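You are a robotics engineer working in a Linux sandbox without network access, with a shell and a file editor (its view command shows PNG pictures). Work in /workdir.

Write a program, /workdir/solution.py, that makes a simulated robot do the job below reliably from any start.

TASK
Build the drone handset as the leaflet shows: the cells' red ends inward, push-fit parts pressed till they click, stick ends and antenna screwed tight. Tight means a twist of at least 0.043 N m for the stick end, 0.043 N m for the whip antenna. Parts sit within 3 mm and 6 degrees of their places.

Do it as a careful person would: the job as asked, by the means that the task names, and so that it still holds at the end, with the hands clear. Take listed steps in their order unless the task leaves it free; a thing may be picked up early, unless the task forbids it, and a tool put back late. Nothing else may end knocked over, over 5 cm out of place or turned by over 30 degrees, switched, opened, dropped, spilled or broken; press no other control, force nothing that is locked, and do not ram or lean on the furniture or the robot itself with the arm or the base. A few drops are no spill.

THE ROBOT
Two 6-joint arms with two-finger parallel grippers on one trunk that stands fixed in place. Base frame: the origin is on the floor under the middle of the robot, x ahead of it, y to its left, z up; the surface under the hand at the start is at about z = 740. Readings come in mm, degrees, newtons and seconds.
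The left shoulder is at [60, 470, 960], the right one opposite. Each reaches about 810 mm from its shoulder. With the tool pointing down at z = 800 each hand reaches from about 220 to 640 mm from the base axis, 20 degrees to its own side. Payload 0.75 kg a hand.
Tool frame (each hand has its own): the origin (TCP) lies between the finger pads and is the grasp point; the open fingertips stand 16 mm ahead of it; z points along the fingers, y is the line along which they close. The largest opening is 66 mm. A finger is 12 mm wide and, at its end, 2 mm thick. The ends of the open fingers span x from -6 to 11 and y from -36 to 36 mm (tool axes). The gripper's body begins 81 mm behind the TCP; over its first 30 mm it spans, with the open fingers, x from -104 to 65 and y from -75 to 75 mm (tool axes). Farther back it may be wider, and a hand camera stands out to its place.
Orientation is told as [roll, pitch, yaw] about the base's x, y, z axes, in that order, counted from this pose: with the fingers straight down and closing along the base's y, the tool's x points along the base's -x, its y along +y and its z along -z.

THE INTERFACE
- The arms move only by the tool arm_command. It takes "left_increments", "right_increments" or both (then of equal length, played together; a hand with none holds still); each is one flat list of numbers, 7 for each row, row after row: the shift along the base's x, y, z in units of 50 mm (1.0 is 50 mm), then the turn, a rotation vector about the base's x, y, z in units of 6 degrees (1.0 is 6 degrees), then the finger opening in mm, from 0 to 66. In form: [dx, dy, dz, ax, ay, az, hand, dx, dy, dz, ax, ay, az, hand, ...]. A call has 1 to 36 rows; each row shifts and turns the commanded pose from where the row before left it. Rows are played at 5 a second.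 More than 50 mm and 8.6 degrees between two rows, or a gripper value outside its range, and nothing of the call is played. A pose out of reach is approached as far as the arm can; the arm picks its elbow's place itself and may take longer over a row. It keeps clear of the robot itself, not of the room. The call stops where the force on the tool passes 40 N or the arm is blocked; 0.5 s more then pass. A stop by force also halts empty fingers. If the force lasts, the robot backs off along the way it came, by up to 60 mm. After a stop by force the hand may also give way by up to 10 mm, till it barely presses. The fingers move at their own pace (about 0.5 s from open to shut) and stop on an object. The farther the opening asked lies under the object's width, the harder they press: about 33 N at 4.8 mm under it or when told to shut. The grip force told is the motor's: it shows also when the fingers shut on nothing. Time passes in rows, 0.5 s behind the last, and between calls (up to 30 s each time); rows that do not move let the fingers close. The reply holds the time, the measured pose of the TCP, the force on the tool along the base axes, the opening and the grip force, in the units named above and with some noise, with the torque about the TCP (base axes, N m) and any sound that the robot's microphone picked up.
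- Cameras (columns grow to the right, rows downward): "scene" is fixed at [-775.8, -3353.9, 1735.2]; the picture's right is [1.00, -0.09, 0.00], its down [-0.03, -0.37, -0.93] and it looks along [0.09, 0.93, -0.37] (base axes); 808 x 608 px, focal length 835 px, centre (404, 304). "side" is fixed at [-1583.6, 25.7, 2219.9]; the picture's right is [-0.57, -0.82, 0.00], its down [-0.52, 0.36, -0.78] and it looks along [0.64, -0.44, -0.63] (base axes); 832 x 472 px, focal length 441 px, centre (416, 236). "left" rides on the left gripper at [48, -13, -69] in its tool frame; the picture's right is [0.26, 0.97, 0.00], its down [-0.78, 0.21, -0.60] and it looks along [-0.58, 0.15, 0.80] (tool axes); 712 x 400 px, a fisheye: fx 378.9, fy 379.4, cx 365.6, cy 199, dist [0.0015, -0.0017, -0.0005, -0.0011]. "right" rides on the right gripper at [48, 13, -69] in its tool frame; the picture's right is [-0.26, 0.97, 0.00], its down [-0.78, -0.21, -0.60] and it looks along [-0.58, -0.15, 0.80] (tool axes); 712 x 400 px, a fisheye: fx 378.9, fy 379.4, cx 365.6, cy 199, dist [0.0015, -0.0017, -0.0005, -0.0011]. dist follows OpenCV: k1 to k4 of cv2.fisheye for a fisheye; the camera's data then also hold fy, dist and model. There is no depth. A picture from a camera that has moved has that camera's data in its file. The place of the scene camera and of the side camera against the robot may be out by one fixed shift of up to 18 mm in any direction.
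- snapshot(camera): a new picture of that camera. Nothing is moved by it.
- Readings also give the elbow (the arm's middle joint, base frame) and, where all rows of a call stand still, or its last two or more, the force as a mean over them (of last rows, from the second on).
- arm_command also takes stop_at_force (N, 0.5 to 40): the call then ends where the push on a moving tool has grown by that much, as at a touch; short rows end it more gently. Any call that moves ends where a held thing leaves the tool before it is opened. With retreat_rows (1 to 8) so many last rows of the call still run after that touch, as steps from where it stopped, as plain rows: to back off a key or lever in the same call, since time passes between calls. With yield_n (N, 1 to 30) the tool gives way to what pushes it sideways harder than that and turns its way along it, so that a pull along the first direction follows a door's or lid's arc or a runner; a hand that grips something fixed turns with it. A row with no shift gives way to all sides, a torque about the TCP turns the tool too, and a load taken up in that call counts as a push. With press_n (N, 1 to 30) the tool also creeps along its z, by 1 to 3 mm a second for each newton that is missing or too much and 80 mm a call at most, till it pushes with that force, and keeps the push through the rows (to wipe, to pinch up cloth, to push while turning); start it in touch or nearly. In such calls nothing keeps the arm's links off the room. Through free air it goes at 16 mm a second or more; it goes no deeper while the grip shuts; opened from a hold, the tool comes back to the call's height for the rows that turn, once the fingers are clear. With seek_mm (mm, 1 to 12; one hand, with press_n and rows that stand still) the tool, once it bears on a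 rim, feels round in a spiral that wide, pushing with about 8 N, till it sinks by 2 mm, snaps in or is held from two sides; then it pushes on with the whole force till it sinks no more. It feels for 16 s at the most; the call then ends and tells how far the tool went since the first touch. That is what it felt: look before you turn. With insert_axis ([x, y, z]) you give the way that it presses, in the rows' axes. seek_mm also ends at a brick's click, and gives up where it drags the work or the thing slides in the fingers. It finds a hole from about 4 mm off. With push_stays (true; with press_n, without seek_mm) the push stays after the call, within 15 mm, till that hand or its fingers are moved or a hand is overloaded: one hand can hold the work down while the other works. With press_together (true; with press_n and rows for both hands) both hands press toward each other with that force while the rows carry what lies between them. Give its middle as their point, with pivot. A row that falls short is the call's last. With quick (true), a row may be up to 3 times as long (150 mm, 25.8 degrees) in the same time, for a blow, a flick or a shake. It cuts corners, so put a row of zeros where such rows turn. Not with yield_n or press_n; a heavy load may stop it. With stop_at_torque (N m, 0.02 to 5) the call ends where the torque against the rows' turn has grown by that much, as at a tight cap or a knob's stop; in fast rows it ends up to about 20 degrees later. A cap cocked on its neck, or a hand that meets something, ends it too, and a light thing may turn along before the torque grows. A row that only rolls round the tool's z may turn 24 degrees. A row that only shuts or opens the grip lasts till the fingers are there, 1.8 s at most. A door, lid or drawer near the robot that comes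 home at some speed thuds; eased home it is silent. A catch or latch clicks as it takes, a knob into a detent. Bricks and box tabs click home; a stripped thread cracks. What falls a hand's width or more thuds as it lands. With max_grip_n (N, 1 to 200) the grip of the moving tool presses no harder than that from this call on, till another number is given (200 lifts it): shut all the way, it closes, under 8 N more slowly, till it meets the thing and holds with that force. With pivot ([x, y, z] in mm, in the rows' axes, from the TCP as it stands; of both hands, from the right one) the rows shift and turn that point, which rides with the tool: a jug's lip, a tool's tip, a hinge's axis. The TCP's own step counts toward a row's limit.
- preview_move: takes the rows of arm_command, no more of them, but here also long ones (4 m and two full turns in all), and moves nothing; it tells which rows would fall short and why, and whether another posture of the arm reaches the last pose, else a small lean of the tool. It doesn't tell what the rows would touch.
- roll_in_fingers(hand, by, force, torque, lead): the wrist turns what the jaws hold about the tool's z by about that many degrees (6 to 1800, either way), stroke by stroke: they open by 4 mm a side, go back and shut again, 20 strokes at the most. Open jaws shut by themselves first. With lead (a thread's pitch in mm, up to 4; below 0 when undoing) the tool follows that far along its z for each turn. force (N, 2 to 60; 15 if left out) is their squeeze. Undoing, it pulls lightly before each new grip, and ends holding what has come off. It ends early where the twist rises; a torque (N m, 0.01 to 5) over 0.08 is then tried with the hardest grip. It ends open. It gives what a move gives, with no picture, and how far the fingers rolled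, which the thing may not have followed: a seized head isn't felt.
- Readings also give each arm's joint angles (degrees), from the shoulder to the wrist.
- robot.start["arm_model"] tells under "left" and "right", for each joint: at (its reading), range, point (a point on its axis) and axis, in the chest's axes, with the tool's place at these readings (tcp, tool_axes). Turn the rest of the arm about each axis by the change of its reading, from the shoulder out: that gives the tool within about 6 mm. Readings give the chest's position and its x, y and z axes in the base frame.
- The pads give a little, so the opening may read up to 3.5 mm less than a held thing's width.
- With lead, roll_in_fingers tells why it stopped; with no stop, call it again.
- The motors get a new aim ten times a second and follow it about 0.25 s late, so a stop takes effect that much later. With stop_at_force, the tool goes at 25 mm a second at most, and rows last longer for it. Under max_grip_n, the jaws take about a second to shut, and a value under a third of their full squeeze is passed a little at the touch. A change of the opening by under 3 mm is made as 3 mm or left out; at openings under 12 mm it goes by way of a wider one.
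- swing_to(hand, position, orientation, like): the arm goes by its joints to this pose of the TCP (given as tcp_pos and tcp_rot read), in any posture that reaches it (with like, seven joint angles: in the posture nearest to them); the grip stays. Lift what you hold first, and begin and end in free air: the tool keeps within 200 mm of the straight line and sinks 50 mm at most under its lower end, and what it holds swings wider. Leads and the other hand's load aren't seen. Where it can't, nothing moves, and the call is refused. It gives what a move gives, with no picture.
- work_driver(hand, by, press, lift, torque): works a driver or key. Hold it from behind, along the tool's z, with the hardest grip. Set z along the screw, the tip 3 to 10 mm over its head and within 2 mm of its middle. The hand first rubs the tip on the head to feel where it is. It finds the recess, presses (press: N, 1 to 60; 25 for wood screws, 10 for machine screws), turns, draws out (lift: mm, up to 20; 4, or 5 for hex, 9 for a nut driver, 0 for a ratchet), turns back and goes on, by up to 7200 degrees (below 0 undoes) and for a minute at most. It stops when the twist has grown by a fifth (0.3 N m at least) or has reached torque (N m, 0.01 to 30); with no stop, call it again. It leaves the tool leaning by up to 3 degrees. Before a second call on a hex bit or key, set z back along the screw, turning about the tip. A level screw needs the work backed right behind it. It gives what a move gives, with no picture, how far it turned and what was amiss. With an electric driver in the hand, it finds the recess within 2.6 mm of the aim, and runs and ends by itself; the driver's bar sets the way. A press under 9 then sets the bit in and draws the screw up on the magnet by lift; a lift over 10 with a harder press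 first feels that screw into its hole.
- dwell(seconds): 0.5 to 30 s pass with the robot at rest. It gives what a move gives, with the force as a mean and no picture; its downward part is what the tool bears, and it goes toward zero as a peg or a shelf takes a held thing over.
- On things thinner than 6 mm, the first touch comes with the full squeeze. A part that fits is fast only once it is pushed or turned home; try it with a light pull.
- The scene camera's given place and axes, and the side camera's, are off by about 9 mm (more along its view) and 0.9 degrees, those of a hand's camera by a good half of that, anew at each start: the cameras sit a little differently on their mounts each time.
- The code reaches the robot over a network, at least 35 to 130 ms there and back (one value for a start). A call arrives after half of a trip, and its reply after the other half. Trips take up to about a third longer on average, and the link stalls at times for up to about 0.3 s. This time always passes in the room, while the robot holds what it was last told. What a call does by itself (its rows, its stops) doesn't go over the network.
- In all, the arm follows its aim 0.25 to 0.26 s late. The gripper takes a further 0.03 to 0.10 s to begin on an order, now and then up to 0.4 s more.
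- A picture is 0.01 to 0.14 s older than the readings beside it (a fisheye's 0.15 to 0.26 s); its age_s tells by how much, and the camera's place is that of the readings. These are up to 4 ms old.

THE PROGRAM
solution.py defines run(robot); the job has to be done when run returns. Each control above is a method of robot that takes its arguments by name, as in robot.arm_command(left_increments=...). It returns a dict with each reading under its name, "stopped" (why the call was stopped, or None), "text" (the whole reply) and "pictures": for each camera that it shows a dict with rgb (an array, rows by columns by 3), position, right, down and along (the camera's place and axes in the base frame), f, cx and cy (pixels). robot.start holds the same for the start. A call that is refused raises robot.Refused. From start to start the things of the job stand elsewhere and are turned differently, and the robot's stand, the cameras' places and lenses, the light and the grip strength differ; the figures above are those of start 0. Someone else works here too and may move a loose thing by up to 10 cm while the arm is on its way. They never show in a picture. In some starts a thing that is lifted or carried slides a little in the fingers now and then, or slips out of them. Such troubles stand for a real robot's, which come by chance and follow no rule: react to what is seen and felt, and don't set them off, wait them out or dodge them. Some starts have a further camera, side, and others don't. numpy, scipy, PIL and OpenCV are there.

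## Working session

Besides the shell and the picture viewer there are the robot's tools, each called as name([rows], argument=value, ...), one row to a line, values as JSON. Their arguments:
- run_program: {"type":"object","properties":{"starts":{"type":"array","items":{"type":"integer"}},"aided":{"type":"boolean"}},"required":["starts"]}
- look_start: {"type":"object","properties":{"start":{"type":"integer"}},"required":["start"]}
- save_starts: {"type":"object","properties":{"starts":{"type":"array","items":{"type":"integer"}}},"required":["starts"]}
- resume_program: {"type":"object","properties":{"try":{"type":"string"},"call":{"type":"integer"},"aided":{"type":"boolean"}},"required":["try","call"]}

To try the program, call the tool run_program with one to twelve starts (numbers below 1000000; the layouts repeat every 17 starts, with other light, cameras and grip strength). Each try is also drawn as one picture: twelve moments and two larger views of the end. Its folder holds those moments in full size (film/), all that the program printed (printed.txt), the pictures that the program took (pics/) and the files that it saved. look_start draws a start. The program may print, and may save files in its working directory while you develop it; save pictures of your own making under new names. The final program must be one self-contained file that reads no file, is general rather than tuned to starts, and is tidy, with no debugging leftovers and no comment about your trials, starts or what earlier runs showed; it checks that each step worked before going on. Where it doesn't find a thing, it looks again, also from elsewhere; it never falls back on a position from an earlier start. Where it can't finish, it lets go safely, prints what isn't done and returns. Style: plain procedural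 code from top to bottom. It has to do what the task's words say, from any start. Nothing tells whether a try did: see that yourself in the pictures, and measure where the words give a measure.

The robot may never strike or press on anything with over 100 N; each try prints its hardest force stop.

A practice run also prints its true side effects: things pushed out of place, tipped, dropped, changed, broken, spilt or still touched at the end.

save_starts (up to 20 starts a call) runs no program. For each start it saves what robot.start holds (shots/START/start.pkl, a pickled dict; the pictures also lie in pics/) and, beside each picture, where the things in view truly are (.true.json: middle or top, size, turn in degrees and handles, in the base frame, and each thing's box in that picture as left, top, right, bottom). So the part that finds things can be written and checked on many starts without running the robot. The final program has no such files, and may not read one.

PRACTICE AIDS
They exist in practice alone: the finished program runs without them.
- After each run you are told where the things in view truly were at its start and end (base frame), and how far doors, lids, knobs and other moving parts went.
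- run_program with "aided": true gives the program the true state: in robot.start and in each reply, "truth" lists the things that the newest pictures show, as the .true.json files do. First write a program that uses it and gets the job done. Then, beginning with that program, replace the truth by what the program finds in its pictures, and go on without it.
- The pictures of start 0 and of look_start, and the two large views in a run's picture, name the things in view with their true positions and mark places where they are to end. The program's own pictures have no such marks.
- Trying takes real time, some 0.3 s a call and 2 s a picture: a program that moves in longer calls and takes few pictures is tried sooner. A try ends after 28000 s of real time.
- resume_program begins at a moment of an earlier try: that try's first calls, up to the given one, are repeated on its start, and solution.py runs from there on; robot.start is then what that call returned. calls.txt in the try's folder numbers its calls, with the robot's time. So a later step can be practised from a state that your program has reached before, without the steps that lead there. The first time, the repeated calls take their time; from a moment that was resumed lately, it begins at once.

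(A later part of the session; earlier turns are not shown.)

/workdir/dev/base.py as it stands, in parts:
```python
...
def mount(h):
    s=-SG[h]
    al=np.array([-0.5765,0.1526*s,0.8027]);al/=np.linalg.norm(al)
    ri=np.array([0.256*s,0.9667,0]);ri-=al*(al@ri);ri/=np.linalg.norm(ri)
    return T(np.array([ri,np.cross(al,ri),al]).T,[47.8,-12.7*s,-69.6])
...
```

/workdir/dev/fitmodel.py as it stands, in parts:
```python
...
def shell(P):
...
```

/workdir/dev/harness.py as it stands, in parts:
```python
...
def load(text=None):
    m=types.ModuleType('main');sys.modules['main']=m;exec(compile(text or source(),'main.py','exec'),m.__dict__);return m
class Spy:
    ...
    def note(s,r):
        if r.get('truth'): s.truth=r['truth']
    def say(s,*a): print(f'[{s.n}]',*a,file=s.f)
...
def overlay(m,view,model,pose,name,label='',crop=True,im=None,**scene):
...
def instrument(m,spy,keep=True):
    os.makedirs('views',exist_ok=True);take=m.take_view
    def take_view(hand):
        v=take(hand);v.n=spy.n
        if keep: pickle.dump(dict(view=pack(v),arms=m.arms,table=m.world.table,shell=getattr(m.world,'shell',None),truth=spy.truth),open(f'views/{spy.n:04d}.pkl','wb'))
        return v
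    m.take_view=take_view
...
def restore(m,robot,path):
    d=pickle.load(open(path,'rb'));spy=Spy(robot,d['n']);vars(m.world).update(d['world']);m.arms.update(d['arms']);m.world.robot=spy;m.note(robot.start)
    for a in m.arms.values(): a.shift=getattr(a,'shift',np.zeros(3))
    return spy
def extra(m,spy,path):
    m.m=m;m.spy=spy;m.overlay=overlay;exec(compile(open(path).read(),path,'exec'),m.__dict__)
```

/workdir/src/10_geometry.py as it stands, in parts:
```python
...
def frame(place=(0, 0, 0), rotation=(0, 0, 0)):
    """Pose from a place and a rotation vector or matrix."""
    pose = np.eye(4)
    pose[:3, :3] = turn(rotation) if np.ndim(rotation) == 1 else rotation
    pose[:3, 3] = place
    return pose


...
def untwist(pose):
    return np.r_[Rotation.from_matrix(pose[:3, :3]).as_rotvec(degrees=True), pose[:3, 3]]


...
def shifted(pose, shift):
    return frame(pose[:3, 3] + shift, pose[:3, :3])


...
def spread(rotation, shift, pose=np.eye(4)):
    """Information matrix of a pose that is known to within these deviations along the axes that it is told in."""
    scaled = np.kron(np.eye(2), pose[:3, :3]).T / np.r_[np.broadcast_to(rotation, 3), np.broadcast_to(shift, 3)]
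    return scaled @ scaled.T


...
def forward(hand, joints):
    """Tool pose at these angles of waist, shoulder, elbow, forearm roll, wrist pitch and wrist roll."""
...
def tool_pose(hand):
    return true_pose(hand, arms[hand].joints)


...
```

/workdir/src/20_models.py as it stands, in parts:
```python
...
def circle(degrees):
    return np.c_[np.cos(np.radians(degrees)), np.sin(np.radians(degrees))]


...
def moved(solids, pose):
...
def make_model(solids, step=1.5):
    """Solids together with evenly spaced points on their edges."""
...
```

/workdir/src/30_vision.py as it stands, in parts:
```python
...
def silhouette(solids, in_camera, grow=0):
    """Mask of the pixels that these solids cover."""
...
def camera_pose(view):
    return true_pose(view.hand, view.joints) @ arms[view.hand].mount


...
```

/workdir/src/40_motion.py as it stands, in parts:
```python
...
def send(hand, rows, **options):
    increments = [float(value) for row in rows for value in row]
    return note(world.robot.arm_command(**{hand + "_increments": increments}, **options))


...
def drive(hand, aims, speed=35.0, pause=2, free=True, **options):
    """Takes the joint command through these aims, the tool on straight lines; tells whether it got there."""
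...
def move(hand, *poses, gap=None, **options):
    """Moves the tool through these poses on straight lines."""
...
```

```bash
cd /workdir; ./tr 015 186 222 | cut -c1-90; sed -n 1,12p dev/stiff.py | cut -c1-200; grep -n "" runs/015_start7/calls.txt | tail -2
```

```text
[186] l 6 [473.0,215.7,803.6] [-4.4,-1.3,-0.7] F [-0.04,-0.58,2.64] g 42.6 29.9 t 296.7 
[187] l 2 [472.9,215.8,803.5] [-4.4,-1.3,-0.7] F [-1.2,0.6,3.2] g 42.6 29.8 t 297.6 
[188] l 2 [472.7,216.0,803.1] [-4.4,-1.3,-0.7] F [2.2,-2.7,2.6] g 42.6 29.4 t 298.6 
[189] l 2 [472.6,216.0,802.9] [-4.4,-1.3,-0.7] F [2.0,-1.3,2.3] g 42.6 30.2 t 299.5 
[190] l 2 [472.2,216.4,802.5] [-4.3,-1.2,-0.7] F [3.1,-1.5,1.8] g 42.6 29.8 t 300.4 
[191] l 2 [470.1,217.4,802.0] [-4.0,-0.7,-0.7] F [-3.8,2.6,2.3] g 42.6 29.3 t 301.4 
[192] l 2 [470.1,217.3,802.0] [-4.1,-0.6,-0.7] F [-3.4,2.4,-0.1] g 42.6 29.8 t 302.4 
[193] l 2 [469.4,217.6,801.2] [-4.0,-0.5,-0.7] F [-6.4,4.0,1.2] g 42.6 30.1 t 303.3 
[194] l 2 [470.9,217.3,801.0] [-4.1,-0.9,-0.8] F [-2.7,1.2,1.8] g 42.6 30.0 t 304.2 
[195] l 2 [470.9,217.3,800.9] [-4.1,-0.9,-0.8] F [-4.8,2.8,2.3] g 42.6 30.4 t 305.2 
[196] l 2 [470.9,217.3,800.9] [-4.1,-0.9,-0.8] F [-5.2,2.9,1.8] g 42.6 30.2 t 306.1 
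[197] l 2 [470.9,217.2,800.9] [-4.0,-0.8,-0.8] F [-6.2,3.5,1.1] g 42.6 30.1 t 307.1 
[198] l 2 [473.0,215.0,800.2] [-4.6,-1.4,-0.6] F [1.4,-1.9,2.5] g 42.6 30.1 t 308.1 
[199] l 2 [472.9,215.1,800.0] [-4.6,-1.3,-0.6] F [0.9,-1.3,1.5] g 42.6 29.9 t 309.0 
[200] l 2 [472.8,215.1,799.9] [-4.6,-1.3,-0.6] F [0.9,-1.6,1.3] g 42.6 29.9 t 309.9 
[201] l 2 [470.4,216.9,799.6] [-4.1,-0.7,-0.7] F [-5.6,3.7,1.4] g 42.6 29.9 t 310.9 
[202] l 2 [470.4,216.9,799.6] [-4.1,-0.7,-0.7] F [-6.0,3.2,0.6] g 42.6 30.1 t 311.8 
[203] l 2 [470.5,216.8,799.5] [-4.1,-0.7,-0.7] F [-2.2,0.7,1.6] g 42.6 30.4 t 312.8 
[204] l 2 [470.5,216.9,799.5] [-4.1,-0.7,-0.7] F [-2.3,0.4,0.5] g 42.6 29.6 t 313.7 
[205] l 2 [470.5,216.9,799.4] [-4.1,-0.7,-0.7] F [-1.9,1.2,2.0] g 42.6 30.1 t 314.7 
[206] l 2 [470.5,216.9,799.4] [-4.1,-0.7,-0.8] F [-2.3,0.6,0.9] g 42.6 29.9 t 315.6 
[207] l 2 [470.5,216.9,799.3] [-4.0,-0.7,-0.8] F [-2.1,1.3,1.9] g 42.6 30.1 t 316.6 
[208] l 2 [470.2,217.1,799.3] [-4.0,-0.6,-0.8] F [-5.5,2.8,1.4] g 42.6 30.5 t 317.5 
[209] l 2 [470.2,217.0,799.3] [-4.0,-0.6,-0.8] F [-0.4,-0.4,0.7] g 42.6 30.2 t 318.5 
[210] l 2 [470.2,217.0,799.2] [-4.0,-0.6,-0.8] F [-0.3,-0.8,0.6] g 42.6 29.9 t 319.4 
[211] l 2 [470.2,217.1,799.1] [-4.0,-0.6,-0.8] F [0.8,0.4,1.2] g 42.6 30.2 t 320.4 
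[212] l 2 [470.2,217.1,799.1] [-4.0,-0.6,-0.8] F [1.1,-0.6,0.4] g 42.6 30.3 t 321.3 
[213] l 2 [470.1,217.2,799.1] [-4.0,-0.6,-0.8] F [0.4,-0.3,1.3] g 42.6 29.9 t 322.3 
[214] l 2 [470.1,217.2,799.1] [-4.0,-0.6,-0.8] F [-0.6,1.1,1.2] g 42.6 30.6 t 323.2 
[215] l 2 [469.5,216.0,799.1] [-4.4,-0.4,-0.6] F [-2.9,0.9,1.5] g 42.6 30.0 t 324.2 
[216] l 2 [469.6,216.1,799.1] [-4.4,-0.4,-0.7] F [-3.1,1.4,0.6] g 42.6 30.1 t 325.1 
[217] l 2 [470.5,217.6,798.9] [-3.9,-0.6,-0.9] F [-1.6,1.9,1.7] g 42.6 30.2 t 326.1 
[218] l 2 [470.5,217.6,798.8] [-3.9,-0.6,-0.9] F [-0.8,1.4,0.5] g 42.6 30.0 t 327.0 
[219] l 2 [470.5,217.6,798.8] [-3.9,-0.6,-0.9] F [-2.2,0.6,1.0] g 42.6 30.1 t 328.0 
[220] l 2 [470.5,217.6,798.8] [-3.9,-0.7,-0.9] F [-0.2,0.7,0.9] g 42.6 29.9 t 328.9 
[221] l 2 [471.3,217.3,798.7] [-3.9,-0.9,-1.1] F [-1.3,0.8,-0.1] g 42.6 30.1 t 329.9 
[222] l 2 [471.1,217.4,798.7] [-3.9,-0.8,-1.1] F [-0.9,0.4,1.3] g 42.6 30.3 t 330.9 
import sys;sys.path.insert(0,'/workdir/dev')
from base import *
from scipy.optimize import least_squares
for s in (3,5,0,8):
  log,W=pickle.load(open(f'dev/kin{s}.pkl','rb'));st=pickle.load(open(f'shots/{s}/start.pkl','rb'))
  for h in SG:
    L=[l for l in log if l['kind']=='move' and l['h']==h]
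    R=R0.copy();p=np.array(st[h+'_tcp_pos']);C=[]
    for l in L:
        for r in l['rows']: R=Rv(r[3:6]*6)@R;p=p+r[:3]*50
        C.append(T(R,p))
    keep=[k for k,l in enumerate(L) if 'cmd' in l];L=[L[k] for k in keep];C=[C[k] for k in keep]
237:237 345.2 s arm_command
238:238 346.1 s arm_command
```

```bash
cd /workdir; cat > solution.py <<'E'
import sys;sys.path.insert(0,'/workdir/dev')
from harness import *
def run(robot):
    m=load();spy=restore(m,robot,'/workdir/runs/014_start7/cp_hover.pkl');instrument(m,spy);extra(m,spy,'/workdir/dev/mech.py')
    globals().update({k:v for k,v in vars(m).items() if not k.startswith('__')})
    h='left';arm=arms[h]
    p=tool_pose(h);move(h,shifted(p,70*Z));move(h,shifted(p,40*Z),speed=12)
    z=[0]*7
    def series(name,rows,n,**kw):
        o=[];q0=arm.joints;p0=forward(h,q0)
        for k in range(n):
            r=send(h,rows,**kw);o.append(np.r_[forward(h,arm.joints)[:3,3]-p0[:3,3],r.get('left_mean force',r['left_ft_force'])])
        print(name);print(np.array(o).T.round(1))
    series('zero',[z]*3,8)
    series('tiny',[[1e-5]+[0]*6,z,z],10)
    series('x+0.2',[[.2/50]+[0]*6,z,z],14)
    series('x+0.2 in 4',[[.05/50]+[0]*6]*4+[z,z],14)
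    series('z-0.5',[[0,0,-.5/50]+[0]*4,z,z],14)
    series('z-0.5 stop',[[0,0,-.5/50]+[0]*4,z,z],14,stop_at_force=20)
E
```

```text
(no output)
```

resume_program(try="014_start7", call=184)

```text
start 7: the program ran to its end; ended at 391 s after 76 calls; force stops 0; side effects: tx board is still touched; picture: runs/017_start7/film.png
truly, at the start (base frame, mm): main board middle [394.0, 436.0, 746.0], turned -144.0 degrees; round speaker middle [273.0, -37.0, 745.0], turned 30.0 degrees; round cell middle [320.0, 149.0, 749.0], turned -119.0 degrees; stick gimbal middle [317.0, 53.0, 763.0], turned -159.0 degrees; round cell middle [403.0, -203.0, 749.0], turned -37.0 degrees; stick gimbal middle [346.0, 259.0, 763.0], turned 135.0 degrees; radio module middle [325.0, -197.0, 747.0], turned 167.0 degrees; cooling fan middle [363.0, -24.0, 744.0], turned -95.0 degrees; display middle [435.0, -285.0, 750.0], turned 35.0 degrees; stick end middle [655.0, 151.0, 746.0], turned -162.0 degrees; trim knob middle [745.0, -260.0, 747.0], turned 111.0 degrees; stick end middle [622.0, -61.0, 746.0], turned 104.0 degrees; trim knob middle [324.0, -46.0, 747.0], turned 142.0 degrees; toggle switch middle [316.0, -290.0, 747.0], turned -22.0 degrees; toggle switch middle [551.0, -131.0, 749.0], turned 137.0 degrees; toggle switch middle [543.0, -161.0, 749.0], turned -180.0 degrees
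truly, at the end (base frame, mm): main board middle [483.0, 219.0, 790.0], turned -91.0 degrees; round speaker middle [273.0, -37.0, 745.0], turned 30.0 degrees; round cell middle [320.0, 149.0, 749.0], turned -119.0 degrees; stick gimbal middle [317.0, 53.0, 763.0], turned -159.0 degrees; round cell middle [403.0, -203.0, 749.0], turned -37.0 degrees; stick gimbal middle [346.0, 259.0, 763.0], turned 135.0 degrees; radio module middle [325.0, -197.0, 747.0], turned 167.0 degrees; cooling fan middle [363.0, -24.0, 744.0], turned -95.0 degrees; display middle [435.0, -285.0, 750.0], turned 35.0 degrees; stick end middle [655.0, 151.0, 746.0], turned -162.0 degrees; trim knob middle [745.0, -260.0, 747.0], turned 111.0 degrees; stick end middle [622.0, -61.0, 746.0], turned 104.0 degrees; trim knob middle [324.0, -46.0, 747.0], turned 142.0 degrees; toggle switch middle [316.0, -290.0, 747.0], turned -22.0 degrees; toggle switch middle [551.0, -131.0, 749.0], turned 137.0 degrees; toggle switch middle [543.0, -161.0, 749.0], turned -180.0 degrees
zero
[[-0.2 -0.3 -0.4 -0.6 -0.9 -1.  -1.2 -1.3]
 [ 0.1  0.2  0.3  0.4  0.7  0.8  0.9  0.9]
 [-0.3 -0.8 -1.  -1.2 -1.6 -1.8 -1.9 -2.1]
 [ 1.5  1.   0.8  0.5 -0.   0.  -0.1 -0.3]
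 [-0.7 -0.8 -0.2 -0.3 -0.1 -0.4 -0.2  0.1]
 [ 3.   2.6  2.5  2.7  2.6  2.1  2.2  2.3]]
tiny
[[ 0.2  0.1  0.1  0.  -0.2 -0.2 -0.3 -0.4 -0.4 -0.5]
 [-0.2 -0.1 -0.1 -0.  -0.   0.1  0.1  0.2  0.2  0.2]
 [-0.1 -0.3 -0.4 -0.5 -0.7 -0.8 -0.9 -1.1 -1.2 -1.4]
 [-0.2 -0.5 -0.5 -0.6 -0.8 -0.7 -0.6 -0.9 -0.8 -1. ]
 [-0.   0.   0.2 -0.   0.   0.1  0.   0.2  0.4  0.6]
 [ 1.8  1.8  1.6  1.7  1.6  1.6  1.6  1.4  1.5  1.5]]
x+0.2
[[ 0.   0.   0.  -0.5 -0.4 -0.1 -0.1  0.  -0.2  0.   0.1  0.6  0.8  1. ]
 [ 0.1  0.1  0.1  0.7  0.6  0.4  0.4  0.4  0.4  0.4  0.3 -0.  -0.1 -0.1]
 [-0.1 -0.1 -0.2 -0.8 -0.7 -0.7 -0.8 -0.8 -1.6 -1.6 -1.6 -1.5 -1.4 -1.4]
 [-1.3 -4.5 -4.6 -9.1 -8.2 -4.5 -4.1 -5.4 -8.4 -7.6 -7.5 -9.7 -9.2 -8.8]
 [ 0.2  2.5  2.2  5.6  5.   2.1  1.7  2.7  4.8  3.9  4.   4.9  5.   4.5]
 [ 1.4  1.1  1.6  1.1  1.4  1.9  1.6  1.6  1.3  1.   1.   1.3  1.4  1.4]]
x+0.2 in 4
[[ 0.2  0.2  0.5  0.7  0.8  1.6  1.9  2.1  2.4  2.7  3.   3.3  4.3  4.3]
 [-0.   0.1 -0.  -0.4 -0.4 -0.4 -0.5 -0.5 -0.3 -0.4 -0.4 -0.5 -0.8 -0.8]
 [ 0.   0.1  0.3  0.7  0.4  0.6  0.7  0.7 -0.1  0.1  0.2  0.4  0.6 -0.7]
 [-8.  -8.9 -9.9 -6.  -7.9 -9.6 -6.4 -5.6 -9.4 -9.8 -9.4 -9.6 -9.8 -8.8]
 [ 4.2  4.5  4.6  2.7  4.1  5.3  3.   2.9  4.6  5.1  4.7  5.   4.8  4.3]
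 [ 1.3  1.   1.2  1.7  1.7  1.2  1.2  1.1  1.   1.1  1.1  1.3  1.7  1.6]]
z-0.5
[[ 0.2  0.4  0.8  1.2  1.3  1.4  2.   2.3  2.3  2.4  2.2  2.3  2.4  2.7]
 [-0.1 -0.1 -0.2 -0.3 -0.2 -0.2 -0.4 -0.4 -0.3 -0.3  0.1  0.1  0.1 -0. ]
 [-0.   0.   0.4 -0.3 -0.4 -0.4 -0.7 -1.4 -1.5 -1.9 -3.6 -3.7 -3.7 -3.8]
 [-8.5 -7.7 -4.5 -5.4 -5.1 -5.3 -2.2 -2.  -3.4 -2.6 -5.4 -5.3 -5.  -5.6]
 [ 4.2  3.8  1.9  2.2  2.2  2.   0.3  0.3  1.1  0.7  2.6  2.3  2.4  2.6]
 [ 1.5  1.6  1.9  2.1  2.4  2.2  2.   2.4  1.9  2.7  2.4  2.6  2.9  3.5]]
z-0.5 stop
[[ 0.5  0.7  1.   1.   1.1  1.1  1.4  1.5  1.4  1.4  2.1  2.1  2.3  2.3]
 [-0.3 -0.4 -0.5 -0.7 -0.7 -0.8 -0.8 -0.9 -0.8 -0.8 -1.1 -1.2 -1.2 -1.2]
 [ 0.2  0.1  0.1 -0.3 -0.4 -0.4 -0.5 -0.5 -0.4 -0.5 -0.6 -0.7 -0.9 -1. ]
 [-3.1 -0.4 -2.1 -3.4 -3.7 -3.6 -3.7 -3.8 -3.5 -3.2 -1.6 -1.4 -1.4 -2. ]
 [ 1.3 -0.4  1.   1.8  1.8  1.4  1.3  0.9  1.4  1.1  0.5  0.3 -0.1  0.4]
 [ 3.9  3.8  4.4  5.4  5.6  5.2  6.5  6.7  6.3  6.4  7.   6.7  7.3  7.6]]
```

```bash
cd /workdir; cat >> dev/mech.py <<'E'
def look(h,kind,held,seat,fitted,tag):
    solids=list(SOLIDS['back shell'])
    for k,s in fitted: solids+=moved(SOLIDS[k],s)
    model=make_model(solids,2)
    v=take_view(h);c=camera_pose(v)
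    part=inv(arms[h].mount)@held;sh=inv(c)@world.shell
    hid=~v.free|silhouette(SOLIDS[kind],part,3)
    fs=fit(v,model,sh,spread((.5,.5,1),(2,2,1)),(14,10,6,4,2.5),hidden=hid)
    fp=fit(v,MODELS[kind],part,spread((1,2,1),(1,.4,1),held),(8,5,3,2.5),others=moved(solids,inv(part)@fs.in_camera))
    world.shell=c@fs.in_camera;held=arms[h].mount@fp.in_camera
    spy.say(tag,round(fs.score,2),round(fp.score,2),'err',untwist(inv(fs.in_camera@seat)@fp.in_camera).round(1),'dshell',untwist(inv(sh)@fs.in_camera).round(1),'dpart',untwist(inv(part)@fp.in_camera).round(1))
    im=overlay(m,v,model,fs.in_camera,None,hidden=hid);overlay(m,v,MODELS[kind],fp.in_camera,f'hov{spy.n}.jpg',im=im)
    return held
E
cat > solution.py <<'E'
import sys;sys.path.insert(0,'/workdir/dev')
from harness import *
def run(robot):
    m=load();spy=restore(m,robot,'/workdir/runs/014_start7/cp_hover.pkl');instrument(m,spy);extra(m,spy,'/workdir/dev/mech.py')
    globals().update({k:v for k,v in vars(m).items() if not k.startswith('__')})
    h='left';arm=arms[h];kind='main board';seat=frame((0,6,FLOOR));held=world.held
    for off,kw in (((1.2,0),{}),((0,-1.8),{}),((-2.5,0),{}),((2.5,0),dict(seek_mm=4)),((0,3),dict(seek_mm=4))):
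        move(h,shifted(tool_pose(h),22*Z))
        g=world.shell@seat@frame((*off,10))@inv(held);move(h,g,speed=6)
        held=look(h,kind,held,seat,[],f'above {off}')
        send(h,[[0]*7]*15,press_n=8,**kw);held=look(h,kind,held,seat,[],'pressed')
        move(h,shifted(tool_pose(h),12*Z),speed=6)
E
```

```text
(no output)
```

resume_program(try="014_start7", call=184)

```text
start 7: the program ran to its end; ended at 369 s after 30 calls; force stops 0; side effects: tx board is still touched; picture: runs/018_start7/film.png
truly, at the start (base frame, mm): main board middle [394.0, 436.0, 746.0], turned -144.0 degrees; round speaker middle [273.0, -37.0, 745.0], turned 30.0 degrees; round cell middle [320.0, 149.0, 749.0], turned -119.0 degrees; stick gimbal middle [317.0, 53.0, 763.0], turned -159.0 degrees; round cell middle [403.0, -203.0, 749.0], turned -37.0 degrees; stick gimbal middle [346.0, 259.0, 763.0], turned 135.0 degrees; radio module middle [325.0, -197.0, 747.0], turned 167.0 degrees; cooling fan middle [363.0, -24.0, 744.0], turned -95.0 degrees; display middle [435.0, -285.0, 750.0], turned 35.0 degrees; stick end middle [655.0, 151.0, 746.0], turned -162.0 degrees; trim knob middle [745.0, -260.0, 747.0], turned 111.0 degrees; stick end middle [622.0, -61.0, 746.0], turned 104.0 degrees; trim knob middle [324.0, -46.0, 747.0], turned 142.0 degrees; toggle switch middle [316.0, -290.0, 747.0], turned -22.0 degrees; toggle switch middle [551.0, -131.0, 749.0], turned 137.0 degrees; toggle switch middle [543.0, -161.0, 749.0], turned -180.0 degrees
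truly, at the end (base frame, mm): main board middle [457.0, 221.0, 757.0], turned -87.0 degrees; round speaker middle [273.0, -37.0, 745.0], turned 30.0 degrees; round cell middle [320.0, 149.0, 749.0], turned -119.0 degrees; stick gimbal middle [317.0, 53.0, 763.0], turned -159.0 degrees; round cell middle [403.0, -203.0, 749.0], turned -37.0 degrees; stick gimbal middle [343.0, 259.0, 763.0], turned 134.0 degrees; radio module middle [325.0, -197.0, 747.0], turned 167.0 degrees; cooling fan middle [363.0, -24.0, 744.0], turned -95.0 degrees; display middle [435.0, -285.0, 750.0], turned 35.0 degrees; stick end middle [655.0, 151.0, 746.0], turned -162.0 degrees; trim knob middle [745.0, -260.0, 747.0], turned 111.0 degrees; stick end middle [622.0, -61.0, 746.0], turned 104.0 degrees; trim knob middle [324.0, -46.0, 747.0], turned 142.0 degrees; toggle switch middle [316.0, -290.0, 747.0], turned -22.0 degrees; toggle switch middle [551.0, -131.0, 749.0], turned 137.0 degrees; toggle switch middle [543.0, -161.0, 749.0], turned -180.0 degrees
```

```bash
cd /workdir; W=420 ./tr 018 | grep -v "^\[[0-9]*\] l [0-9]* \["
```

```text
[187] above (1.2,0) 0.56 0.54 err [14.2 -1.2 -1.2 5.3 5.8 13.7] dshell [-0.2 0.3 1.5 -2.9 -2.3 -2.2] dpart [13.6 -0.7 0.3 0.1 1.2 -0.9]
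[188] l 15 {'press_n': 8} [473.0,217.1,772.4] [-4.0,-1.8,-0.2] F [-3.35,2.36,9.82] g 42.6 29.9 t 301.1 
[189] pressed 0.55 0.59 err [12. -0.7 -1.5 4.3 6. 8.1] dshell [ 0.1 -0.3 0. 1.1 0.2 1.8] dpart [-2.3 0.2 -0.2 -0.1 -0.2 -0.3]
[193] above (0,-1.8) 0.55 0.56 err [-0.2 -0.3 -0.5 1.6 -1.3 11.9] dshell [ 0. 0. 0.3 -0.4 -0.3 0.4] dpart [-0.2 -0.1 -0. 0.1 -0.1 0.1]
[194] l 15 {'press_n': 8} [471.2,217.7,770.9] [-4.5,9.7,0.4] F [-5.55,2.99,9.48] g 42.6 30.0 t 310.8 
[195] pressed 0.55 0.55 err [ 0.2 -0.6 -0.4 2.8 0.3 7.9] dshell [-0.1 -0.1 0. 0.4 0.3 -0.5] dpart [-0.1 -0.1 -0. -0. 0. -0. ]
[199] above (-2.5,0) 0.53 0.59 err [-0.3 0.4 -0.2 -1.6 -3.7 8.4] dshell [ 0.1 0.1 0. -0.1 -0.1 0.4] dpart [ 0.2 0.3 0.1 -0. 0. 0. ]
[200] l 15 {'press_n': 8} [468.5,221.1,770.5] [-4.1,9.9,0.7] F [0.03,-0.26,10.44] g 42.6 30.3 t 320.3 
[201] pressed 0.54 0.59 err [ 0.2 0.3 -0.2 -1. -2.4 8. ] dshell [-0. -0. -0. 0.1 0.2 -0.3] dpart [ 0.1 0.1 -0. -0. -0. 0.1]
[205] above (2.5,0) 0.56 0.57 err [-0.2 -0.1 0.3 1.8 -1.2 8.1] dshell [-0. 0. -0. -0.1 -0.3 0.3] dpart [ 0. -0.2 -0. 0. 0. -0.1]
[206] l 15 {'press_n': 8,'seek_mm': 4} [473.1,219.2,769.0] [-5.3,7.9,1.9] F [0.97,0.43,10.43] g 42.9 29.9 t 343.6 the left tool went since the first touch: [2.1,1.4,-1.7] / 
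[207] pressed 0.55 0.58 err [ 2.1 -0.9 1.2 1.2 5.5 7.1] dshell [ 0. -0.1 -0.2 0.6 -3.1 -0.9] dpart [-0.2 0.3 0. -0. 0. 0.6]
[211] above (0,3) 0.22 0.58 err [ 0.6 0.5 -0.3 0.4 -2. 8.2] dshell [-0.5 -0. -0.1 0.7 -1.2 0.7] dpart [ 0.9 0.4 0.1 -0. 0.1 0.2]
[212] l 15 {'press_n': 8,'seek_mm': 4} [467.2,216.8,765.5] [-4.6,9.1,1.8] F [-1.48,1.37,10.55] g 42.6 30.2 t 366.7 the left tool went since the first touch: [2.2,-1.7,-4.7] / 
[213] pressed 0.31 0.58 err [ 7.3 -0.7 1.5 1.3 3.6 6.6] dshell [-0.2 0.4 -0.3 1.3 -2.7 -1.9] dpart [ 4.7 -0.6 -0.1 0. 0.3 1.7]
```

```bash
cd /workdir; cat > solution.py <<'E'
import sys;sys.path.insert(0,'/workdir/dev')
from harness import *
def run(robot):
    m=load();spy=restore(m,robot,'/workdir/runs/014_start7/cp_hover.pkl');instrument(m,spy);extra(m,spy,'/workdir/dev/mech.py')
    globals().update({k:v for k,v in vars(m).items() if not k.startswith('__')})
    h='left';arm=arms[h]
    p=tool_pose(h);move(h,shifted(p,70*Z));move(h,shifted(p,50*Z),speed=12);note(robot.dwell(seconds=20))
    log=[]
    for kw in (dict(yield_n=30),{}):
      for j,steps in ((4,[.1]*8+[-.1]*10+[.1]*5),(3,[.1]*8+[-.1]*10+[.1]*5)):
        o=[];q0=arm.joints;M=[]
        for s in steps:
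            drive(h,[arm.aim+s*np.eye(6)[j]],free=False,pause=0,**kw);o.append((arm.joints-q0)[j]);log.append((j,s,arm.aim,arm.joints,spy.last['left_ft_force'],spy.last['left_moment']))
        print(kw,j,np.array(o),arm.joints-q0)
    pickle.dump(log,open('log.pkl','wb'))
E
```

```text
(no output)
```

resume_program(try="014_start7", call=184)

```text
start 7: the program ran to its end; ended at 387 s after 95 calls; force stops 0; side effects: tx board is still touched; picture: runs/019_start7/film.png
truly, at the start (base frame, mm): main board middle [394.0, 436.0, 746.0], turned -144.0 degrees; round speaker middle [273.0, -37.0, 745.0], turned 30.0 degrees; round cell middle [320.0, 149.0, 749.0], turned -119.0 degrees; stick gimbal middle [317.0, 53.0, 763.0], turned -159.0 degrees; round cell middle [403.0, -203.0, 749.0], turned -37.0 degrees; stick gimbal middle [346.0, 259.0, 763.0], turned 135.0 degrees; radio module middle [325.0, -197.0, 747.0], turned 167.0 degrees; cooling fan middle [363.0, -24.0, 744.0], turned -95.0 degrees; display middle [435.0, -285.0, 750.0], turned 35.0 degrees; stick end middle [655.0, 151.0, 746.0], turned -162.0 degrees; trim knob middle [745.0, -260.0, 747.0], turned 111.0 degrees; stick end middle [622.0, -61.0, 746.0], turned 104.0 degrees; trim knob middle [324.0, -46.0, 747.0], turned 142.0 degrees; toggle switch middle [316.0, -290.0, 747.0], turned -22.0 degrees; toggle switch middle [551.0, -131.0, 749.0], turned 137.0 degrees; toggle switch middle [543.0, -161.0, 749.0], turned -180.0 degrees
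truly, at the end (base frame, mm): main board middle [469.0, 224.0, 804.0], turned -91.0 degrees; round speaker middle [273.0, -37.0, 745.0], turned 30.0 degrees; round cell middle [320.0, 149.0, 749.0], turned -119.0 degrees; stick gimbal middle [317.0, 53.0, 763.0], turned -159.0 degrees; round cell middle [403.0, -203.0, 749.0], turned -37.0 degrees; stick gimbal middle [346.0, 259.0, 763.0], turned 135.0 degrees; radio module middle [325.0, -197.0, 747.0], turned 167.0 degrees; cooling fan middle [363.0, -24.0, 744.0], turned -95.0 degrees; display middle [435.0, -285.0, 750.0], turned 35.0 degrees; stick end middle [655.0, 151.0, 746.0], turned -162.0 degrees; trim knob middle [745.0, -260.0, 747.0], turned 111.0 degrees; stick end middle [622.0, -61.0, 746.0], turned 104.0 degrees; trim knob middle [324.0, -46.0, 747.0], turned 142.0 degrees; toggle switch middle [316.0, -290.0, 747.0], turned -22.0 degrees; toggle switch middle [551.0, -131.0, 749.0], turned 137.0 degrees; toggle switch middle [543.0, -161.0, 749.0], turned -180.0 degrees
{'yield_n': 30} 4 [-0.02 -0.11  0.3   0.3   0.29  0.29  0.47  0.59  0.59  0.57  0.71  0.71  0.72  0.35  0.35  0.36  0.36  0.23  0.23  0.15  0.14  0.21  0.21] [-0.02  0.08  0.06  0.04  0.21 -0.06]
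{'yield_n': 30} 3 [-0.   -0.    0.36  0.41  0.41  0.41  0.41  0.41  0.41  0.41  0.41  0.41  0.41  0.41 -0.12 -0.12 -0.12 -0.12 -0.12 -0.12 -0.12 -0.12 -0.13] [ 0.05  0.1  -0.02 -0.13  0.33  0.29]
{} 4 [ 0.   -0.01 -0.05  0.38  0.38  0.39  0.62  0.62  0.62  0.62  0.6   0.13  0.13  0.28  0.21  0.21  0.08  0.09  0.1   0.11  0.12  0.13  0.13] [-0.02  0.03  0.03  0.42  0.13 -0.15]
{} 3 [-0.   -0.   -0.05 -0.05  0.36  0.36  0.36  0.36  0.36  0.36  0.36  0.42  0.42  0.36 -0.06 -0.06 -0.06 -0.06 -0.06 -0.06 -0.06 -0.01 -0.01] [-0.   -0.01  0.12 -0.01  0.11 -0.01]
```

```bash
cd /workdir; cat > /tmp/t.py <<'E'
import sys;sys.path.insert(0,'/workdir/dev')
from harness import *
m=load();globals().update({k:v for k,v in vars(m).items() if not k.startswith('__')})
L=pickle.load(open('runs/019_start7/log.pkl','rb'));h='left'
for j,s,aim,q,F,M in L[46:]:
    p=forward(h,q);J=[]
    for d in np.eye(6):
        p2=forward(h,q+.01*d);J.append(np.r_[(p2[:3,3]-p[:3,3])/1000,np.radians(untwist(p2@inv(p))[:3])]/np.radians(.01))
    J=np.array(J)
    print(j,s,'lead',(aim-q+sag(q)).round(2),'tauF',(-J[:,:3]@F).round(1),'tauM',(-J[:,3:]@M).round(2))
E
python /tmp/t.py
```

```text
4 0.1 lead [-0.07  0.36  0.19  0.48 -0.21  0.01] tauF [0.  0.2 0.2 0.  0.1 0. ] tauM [-0.08 -0.09 -0.09  0.01 -0.09  0.08]
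4 0.1 lead [-0.08  0.37  0.17  0.48 -0.1   0.  ] tauF [0.4 0.7 1.7 0.2 1.  0. ] tauM [-0.1  -0.11 -0.11  0.02 -0.1   0.1 ]
4 0.1 lead [-0.08  0.37  0.12  0.49  0.04 -0.01] tauF [-0.1  0.7  2.4  0.   1.4  0. ] tauM [-0.08 -0.09 -0.09  0.06 -0.09  0.09]
4 0.1 lead [-0.04  0.36  0.11 -0.04 -0.29  0.14] tauF [ 0.2 -0.6 -1.2  0.  -0.6  0. ] tauM [ 0.07  0.08  0.08  0.03  0.07 -0.07]
4 0.1 lead [-0.05  0.37  0.1  -0.04 -0.18  0.13] tauF [-0.1 -0.6 -1.1 -0.1 -0.5  0. ] tauM [ 0.05  0.11  0.11  0.02  0.11 -0.05]
4 0.1 lead [-0.05  0.35  0.14 -0.04 -0.1   0.13] tauF [-0.   0.7  1.7  0.   0.9  0. ] tauM [ 0.11 -0.12 -0.12 -0.04 -0.12 -0.1 ]
4 0.1 lead [-0.05  0.35  0.13 -0.04 -0.23  0.14] tauF [ 0.3 -0.1 -0.3  0.1 -0.2  0. ] tauM [ 0.02  0.12  0.12 -0.03  0.11 -0.03]
4 0.1 lead [-0.05  0.35  0.13 -0.04 -0.13  0.14] tauF [-0.4  0.  -0.1 -0.2 -0.1  0. ] tauM [-0.02  0.11  0.11 -0.02  0.11  0.01]
4 -0.1 lead [-0.05  0.35  0.13 -0.04 -0.23  0.14] tauF [ 0.1  0.  -0.2  0.  -0.2  0. ] tauM [ 0.03  0.12  0.12 -0.05  0.12 -0.04]
4 -0.1 lead [-0.05  0.35  0.13 -0.04 -0.33  0.14] tauF [-0.4 -0.1 -0.2 -0.1 -0.1  0. ] tauM [ 0.03  0.09  0.09 -0.01  0.09 -0.03]
4 -0.1 lead [-0.05  0.38  0.09 -0.04 -0.41  0.14] tauF [ 0.  -0.6 -1.2 -0.  -0.6  0. ] tauM [-0.    0.11  0.11  0.01  0.11 -0.01]
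4 -0.1 lead [-0.08  0.38  0.07  0.23 -0.03  0.04] tauF [0.  0.4 0.3 0.  0.1 0. ] tauM [-0.06 -0.09 -0.09 -0.   -0.09  0.06]
4 -0.1 lead [-0.08  0.38  0.07  0.23 -0.13  0.04] tauF [ 0.3  0.3 -0.4  0.1 -0.4  0. ] tauM [-0.06 -0.05 -0.05 -0.01 -0.05  0.06]
4 -0.1 lead [-0.07  0.36  0.1   0.17 -0.39  0.1 ] tauF [-0.1 -0.3 -1.  -0.1 -0.6  0. ] tauM [-0.03 -0.08 -0.08  0.05 -0.08  0.04]
4 -0.1 lead [-0.08  0.34  0.14  0.12 -0.42  0.11] tauF [-0.2 -0.  -0.4 -0.1 -0.3  0. ] tauM [-0.   -0.1  -0.1   0.06 -0.1   0.01]
4 -0.1 lead [-0.08  0.34  0.14  0.12 -0.52  0.11] tauF [ 0.2  0.2 -0.1  0.1 -0.2  0. ] tauM [ 0.01 -0.08 -0.08  0.05 -0.08 -0.  ]
4 -0.1 lead [-0.07  0.38  0.06  0.06 -0.49  0.13] tauF [-0.2 -0.2 -1.  -0.1 -0.7  0. ] tauM [-0.   -0.02 -0.02  0.05 -0.03  0.  ]
4 -0.1 lead [-0.06  0.37  0.08  0.06 -0.6   0.15] tauF [-0.2  0.1 -1.3 -0.1 -0.9  0. ] tauM [ 0.02 -0.12 -0.12  0.04 -0.12 -0.01]
4 0.1 lead [-0.07  0.36  0.1   0.06 -0.51  0.14] tauF [-0.3 -0.2 -1.7 -0.2 -1.2  0. ] tauM [ 0.01 -0.09 -0.09  0.06 -0.1  -0.  ]
4 0.1 lead [-0.06  0.35  0.12  0.06 -0.42  0.15] tauF [ 0.3 -0.3 -1.4  0.1 -0.9  0. ] tauM [-0.01 -0.1  -0.1   0.05 -0.1   0.02]
4 0.1 lead [-0.06  0.34  0.14  0.06 -0.33  0.15] tauF [-0.3 -0.3 -1.6 -0.1 -1.   0. ] tauM [ 0.03 -0.06 -0.06  0.05 -0.07 -0.02]
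4 0.1 lead [-0.05  0.33  0.16  0.06 -0.23  0.16] tauF [-0.  -0.2 -0.6 -0.  -0.3  0. ] tauM [ 0.01 -0.06 -0.06  0.06 -0.06 -0.  ]
4 0.1 lead [-0.05  0.33  0.16  0.06 -0.13  0.16] tauF [-0.3 -0.4 -0.3 -0.1 -0.   0. ] tauM [ 0.03 -0.05 -0.05  0.04 -0.06 -0.02]
3 0.1 lead [-0.06  0.34  0.14  0.16 -0.13  0.15] tauF [-0.1  0.2  0.1 -0.   0.   0. ] tauM [ 0.03 -0.13 -0.13  0.05 -0.13 -0.02]
3 0.1 lead [-0.06  0.33  0.14  0.26 -0.11  0.15] tauF [0.3 0.3 0.5 0.1 0.2 0. ] tauM [-0.04 -0.08 -0.08  0.08 -0.09  0.05]
3 0.1 lead [-0.05  0.32  0.18  0.41 -0.02  0.12] tauF [-0.6  0.3  0.8 -0.2  0.4  0. ] tauM [-0.06 -0.07 -0.07  0.08 -0.07  0.07]
3 0.1 lead [-0.06  0.34  0.14  0.52  0.01  0.12] tauF [-0.1  0.9  1.1 -0.   0.4  0. ] tauM [-0.04 -0.07 -0.07  0.04 -0.07  0.04]
3 0.1 lead [-0.07  0.29  0.18  0.2  -0.4   0.14] tauF [ 0.  -0.1 -0.2  0.  -0.1  0. ] tauM [-0.08 -0.05 -0.05  0.1  -0.05  0.08]
3 0.1 lead [-0.08  0.33  0.1   0.3  -0.14  0.12] tauF [-0.1  0.5  0.7 -0.   0.3  0. ] tauM [-0.01 -0.09 -0.09  0.06 -0.09  0.02]
3 0.1 lead [-0.08  0.33  0.1   0.4  -0.14  0.12] tauF [ 0.7 -0.1 -0.9  0.2 -0.6  0. ] tauM [-0.06 -0.01 -0.01  0.1  -0.01  0.06]
3 0.1 lead [-0.07  0.32  0.12  0.5  -0.15  0.14] tauF [ 0.3 -0.8 -1.2  0.1 -0.5  0. ] tauM [-0.02  0.05  0.05  0.07  0.05  0.02]
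3 -0.1 lead [-0.07  0.32  0.12  0.4  -0.15  0.14] tauF [-0.4 -0.2 -0.8 -0.2 -0.5  0. ] tauM [-0.04  0.05  0.05  0.03  0.06  0.04]
3 -0.1 lead [-0.07  0.32  0.12  0.3  -0.15  0.14] tauF [0.5 0.  0.6 0.2 0.4 0. ] tauM [-0.05 -0.09 -0.09  0.09 -0.09  0.06]
3 -0.1 lead [-0.08  0.32  0.1   0.2  -0.13  0.12] tauF [-0.2  0.  -0.1 -0.1 -0.1  0. ] tauM [-0.01 -0.07 -0.07  0.04 -0.07  0.01]
3 -0.1 lead [-0.06  0.31  0.11  0.04 -0.04  0.17] tauF [ 0.   1.2  2.   0.1  1.  -0. ] tauM [ 0.02 -0.12 -0.12  0.03 -0.12 -0.01]
3 -0.1 lead [-0.05  0.33  0.09 -0.06 -0.03  0.18] tauF [-0.   1.2  2.1  0.   1.   0. ] tauM [ 0.   -0.06 -0.06  0.06 -0.06  0.01]
3 -0.1 lead [-0.07  0.29  0.14 -0.1  -0.13  0.13] tauF [0.2 0.9 1.5 0.1 0.8 0. ] tauM [ 0.05 -0.07 -0.07  0.05 -0.08 -0.04]
3 -0.1 lead [-0.1   0.29  0.17  0.22 -0.19  0.09] tauF [ 0.2 -0.1  0.1  0.1  0.1  0. ] tauM [-0.09  0.06  0.06  0.01  0.06  0.09]
3 -0.1 lead [-0.08  0.29  0.16  0.12 -0.19  0.1 ] tauF [ 0.4 -0.1 -0.2  0.1 -0.1  0. ] tauM [-0.06 -0.   -0.   -0.01  0.    0.06]
3 -0.1 lead [-0.08  0.29  0.16  0.02 -0.19  0.1 ] tauF [ 0.5  0.2  0.1  0.2 -0.   0. ] tauM [-0.07 -0.   -0.   -0.    0.    0.07]
3 -0.1 lead [-0.08  0.29  0.16 -0.08 -0.19  0.1 ] tauF [ 0.5  0.2 -0.3  0.2 -0.3  0. ] tauM [-0.11 -0.02 -0.02  0.04 -0.01  0.11]
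3 0.1 lead [-0.08  0.29  0.16  0.02 -0.19  0.1 ] tauF [ 0.  -0.1  0.   0.   0.1  0. ] tauM [-0.08  0.    0.   -0.01  0.01  0.08]
3 0.1 lead [-0.09  0.32  0.11  0.12 -0.17  0.1 ] tauF [-0.2 -0.3 -0.5 -0.1 -0.2 -0. ] tauM [-0.1   0.1   0.1   0.02  0.1   0.09]
3 0.1 lead [-0.09  0.32  0.11  0.22 -0.17  0.1 ] tauF [ 0.2 -0.7 -0.7  0.  -0.2 -0. ] tauM [-0.08  0.09  0.09 -0.01  0.1   0.07]
3 0.1 lead [-0.04  0.35  0.01  0.27 -0.23  0.17] tauF [-0.2 -0.5 -1.2 -0.1 -0.7  0. ] tauM [-0.12  0.09  0.09  0.03  0.1   0.11]
3 0.1 lead [-0.05  0.34  0.04  0.37 -0.24  0.17] tauF [ 0.1 -0.7 -1.   0.  -0.4  0. ] tauM [-0.08  0.05  0.05  0.02  0.06  0.08]
```

```bash
cd /workdir; cat > solution.py <<'E'
import sys;sys.path.insert(0,'/workdir/dev')
from harness import *
def run(robot):
    m=load();spy=restore(m,robot,'/workdir/runs/014_start7/cp_hover.pkl');instrument(m,spy);extra(m,spy,'/workdir/dev/mech.py')
    globals().update({k:v for k,v in vars(m).items() if not k.startswith('__')})
    h='left';arm=arms[h]
    p=tool_pose(h);move(h,shifted(p,70*Z));move(h,shifted(p,50*Z),speed=12);note(robot.dwell(seconds=30));note(robot.dwell(seconds=30))
    log=[]
    for k,step,n in ((0,.1/50,20),(2,.15/50,20),(4,.05/6,24),(5,.1/6,20)):
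        for s in [1]*n+[-1]*n:
            r=send(h,[[*(s*step*np.eye(6)[k]),0],[0]*7,[0]*7]);log.append((k,s*step*(50 if k<3 else 6),arm.joints,r['left_mean force'] if 'left_mean force' in r else r['left_ft_force'],r['left_moment']))
    pickle.dump(log,open('log.pkl','wb'))
E
cat > /tmp/t.py <<'E'
import sys;sys.path.insert(0,'/workdir/dev')
from harness import *
import matplotlib;matplotlib.use('Agg');import matplotlib.pyplot as plt
m=load();globals().update({k:v for k,v in vars(m).items() if not k.startswith('__')})
L=pickle.load(open(glob.glob('runs/020*/log.pkl')[0],'rb'));h='left'
f,ax=plt.subplots(4,4,figsize=(15,10))
for c,k in enumerate((0,2,4,5)):
    l=[x for x in L if x[0]==k];cum=np.cumsum([x[1] for x in l]);q=np.array([x[2] for x in l]);F=np.array([x[3] for x in l]);M=np.array([x[4] for x in l])
    ax[0,c].plot(cum,F,'.-');ax[1,c].plot(cum,M,'.-');ax[2,c].plot(cum,(q-q[0])[:,:3],'.-');ax[3,c].plot(cum,(q-q[0])[:,3:],'.-')
plt.tight_layout();plt.savefig('v/a.png',dpi=90)
E
```

```text
(no output)
```

resume_program(try="014_start7", call=184)

```text
start 7: the program ran to its end; ended at 551 s after 172 calls; force stops 0; side effects: tx board is still touched; picture: runs/020_start7/film.png
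truly, at the start (base frame, mm): main board middle [394.0, 436.0, 746.0], turned -144.0 degrees; round speaker middle [273.0, -37.0, 745.0], turned 30.0 degrees; round cell middle [320.0, 149.0, 749.0], turned -119.0 degrees; stick gimbal middle [317.0, 53.0, 763.0], turned -159.0 degrees; round cell middle [403.0, -203.0, 749.0], turned -37.0 degrees; stick gimbal middle [346.0, 259.0, 763.0], turned 135.0 degrees; radio module middle [325.0, -197.0, 747.0], turned 167.0 degrees; cooling fan middle [363.0, -24.0, 744.0], turned -95.0 degrees; display middle [435.0, -285.0, 750.0], turned 35.0 degrees; stick end middle [655.0, 151.0, 746.0], turned -162.0 degrees; trim knob middle [745.0, -260.0, 747.0], turned 111.0 degrees; stick end middle [622.0, -61.0, 746.0], turned 104.0 degrees; trim knob middle [324.0, -46.0, 747.0], turned 142.0 degrees; toggle switch middle [316.0, -290.0, 747.0], turned -22.0 degrees; toggle switch middle [551.0, -131.0, 749.0], turned 137.0 degrees; toggle switch middle [543.0, -161.0, 749.0], turned -180.0 degrees
truly, at the end (base frame, mm): main board middle [472.0, 221.0, 804.0], turned -91.0 degrees; round speaker middle [273.0, -37.0, 745.0], turned 30.0 degrees; round cell middle [320.0, 149.0, 749.0], turned -119.0 degrees; stick gimbal middle [317.0, 53.0, 763.0], turned -159.0 degrees; round cell middle [403.0, -203.0, 749.0], turned -37.0 degrees; stick gimbal middle [346.0, 259.0, 763.0], turned 135.0 degrees; radio module middle [325.0, -197.0, 747.0], turned 167.0 degrees; cooling fan middle [363.0, -24.0, 744.0], turned -95.0 degrees; display middle [435.0, -285.0, 750.0], turned 35.0 degrees; stick end middle [655.0, 151.0, 746.0], turned -162.0 degrees; trim knob middle [745.0, -260.0, 747.0], turned 111.0 degrees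; stick end middle [622.0, -61.0, 746.0], turned 104.0 degrees; trim knob middle [324.0, -46.0, 747.0], turned 142.0 degrees; toggle switch middle [316.0, -290.0, 747.0], turned -22.0 degrees; toggle switch middle [551.0, -131.0, 749.0], turned 137.0 degrees; toggle switch middle [543.0, -161.0, 749.0], turned -180.0 degrees
```

```bash
cd /workdir; python /tmp/t.py
```

```text
Traceback (most recent call last):
  File "/tmp/t.py", line 3, in <module>
    import matplotlib;matplotlib.use('Agg');import matplotlib.pyplot as plt
    ^^^^^^^^^^^^^^^^^
ModuleNotFoundError: No module named 'matplotlib'
```

```bash
cd /workdir; cat >> dev/harness.py <<'E'
def plot(grid,name,w=370,h=240):
    rows=[]
    for row in grid:
        ims=[]
        for x,Ys in row:
            im=np.full((h,w,3),255,np.uint8);Ys=np.array(Ys,float).reshape(len(x),-1);lo,hi=Ys.min(),Ys.max()+1e-9;x=np.array(x,float)
            for y,c in zip(Ys.T,((0,0,220),(0,160,0),(220,0,0),(0,0,0))):
                p=np.c_[40+(x-x.min())/np.ptp(x)*(w-50),h-15-(y-lo)/(hi-lo)*(h-25)].astype(np.int32);cv2.polylines(im,[p],False,c,1,cv2.LINE_AA)
                for q in p: cv2.circle(im,tuple(q),2,c,-1)
            for t,p in ((f'{hi:.2f}',(0,12)),(f'{lo:.2f}',(0,h-15)),(f'{x.min():.2f}',(40,h-2)),(f'{x.max():.2f}',(w-45,h-2))): cv2.putText(im,t,p,0,.4,(0,0,0))
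            ims.append(im)
        rows.append(np.hstack(ims))
    cv2.imwrite(name,np.vstack(rows))
E
cat > /tmp/t.py <<'E'
import sys;sys.path.insert(0,'/workdir/dev')
from harness import *
L=pickle.load(open(glob.glob('runs/020*/log.pkl')[0],'rb'));G=[[],[],[],[]]
for c,k in enumerate((0,2,4,5)):
    l=[x for x in L if x[0]==k];cum=np.cumsum([x[1] for x in l]);q=np.array([x[2] for x in l]);F=np.array([x[3] for x in l]);M=np.array([x[4] for x in l])
    for g,y in zip(G,(F,M,(q-q[0])[:,:3],(q-q[0])[:,3:])): g.append((cum,y))
plot(G,'v/a.png')
E
python /tmp/t.py
```

```text
(no output)
```

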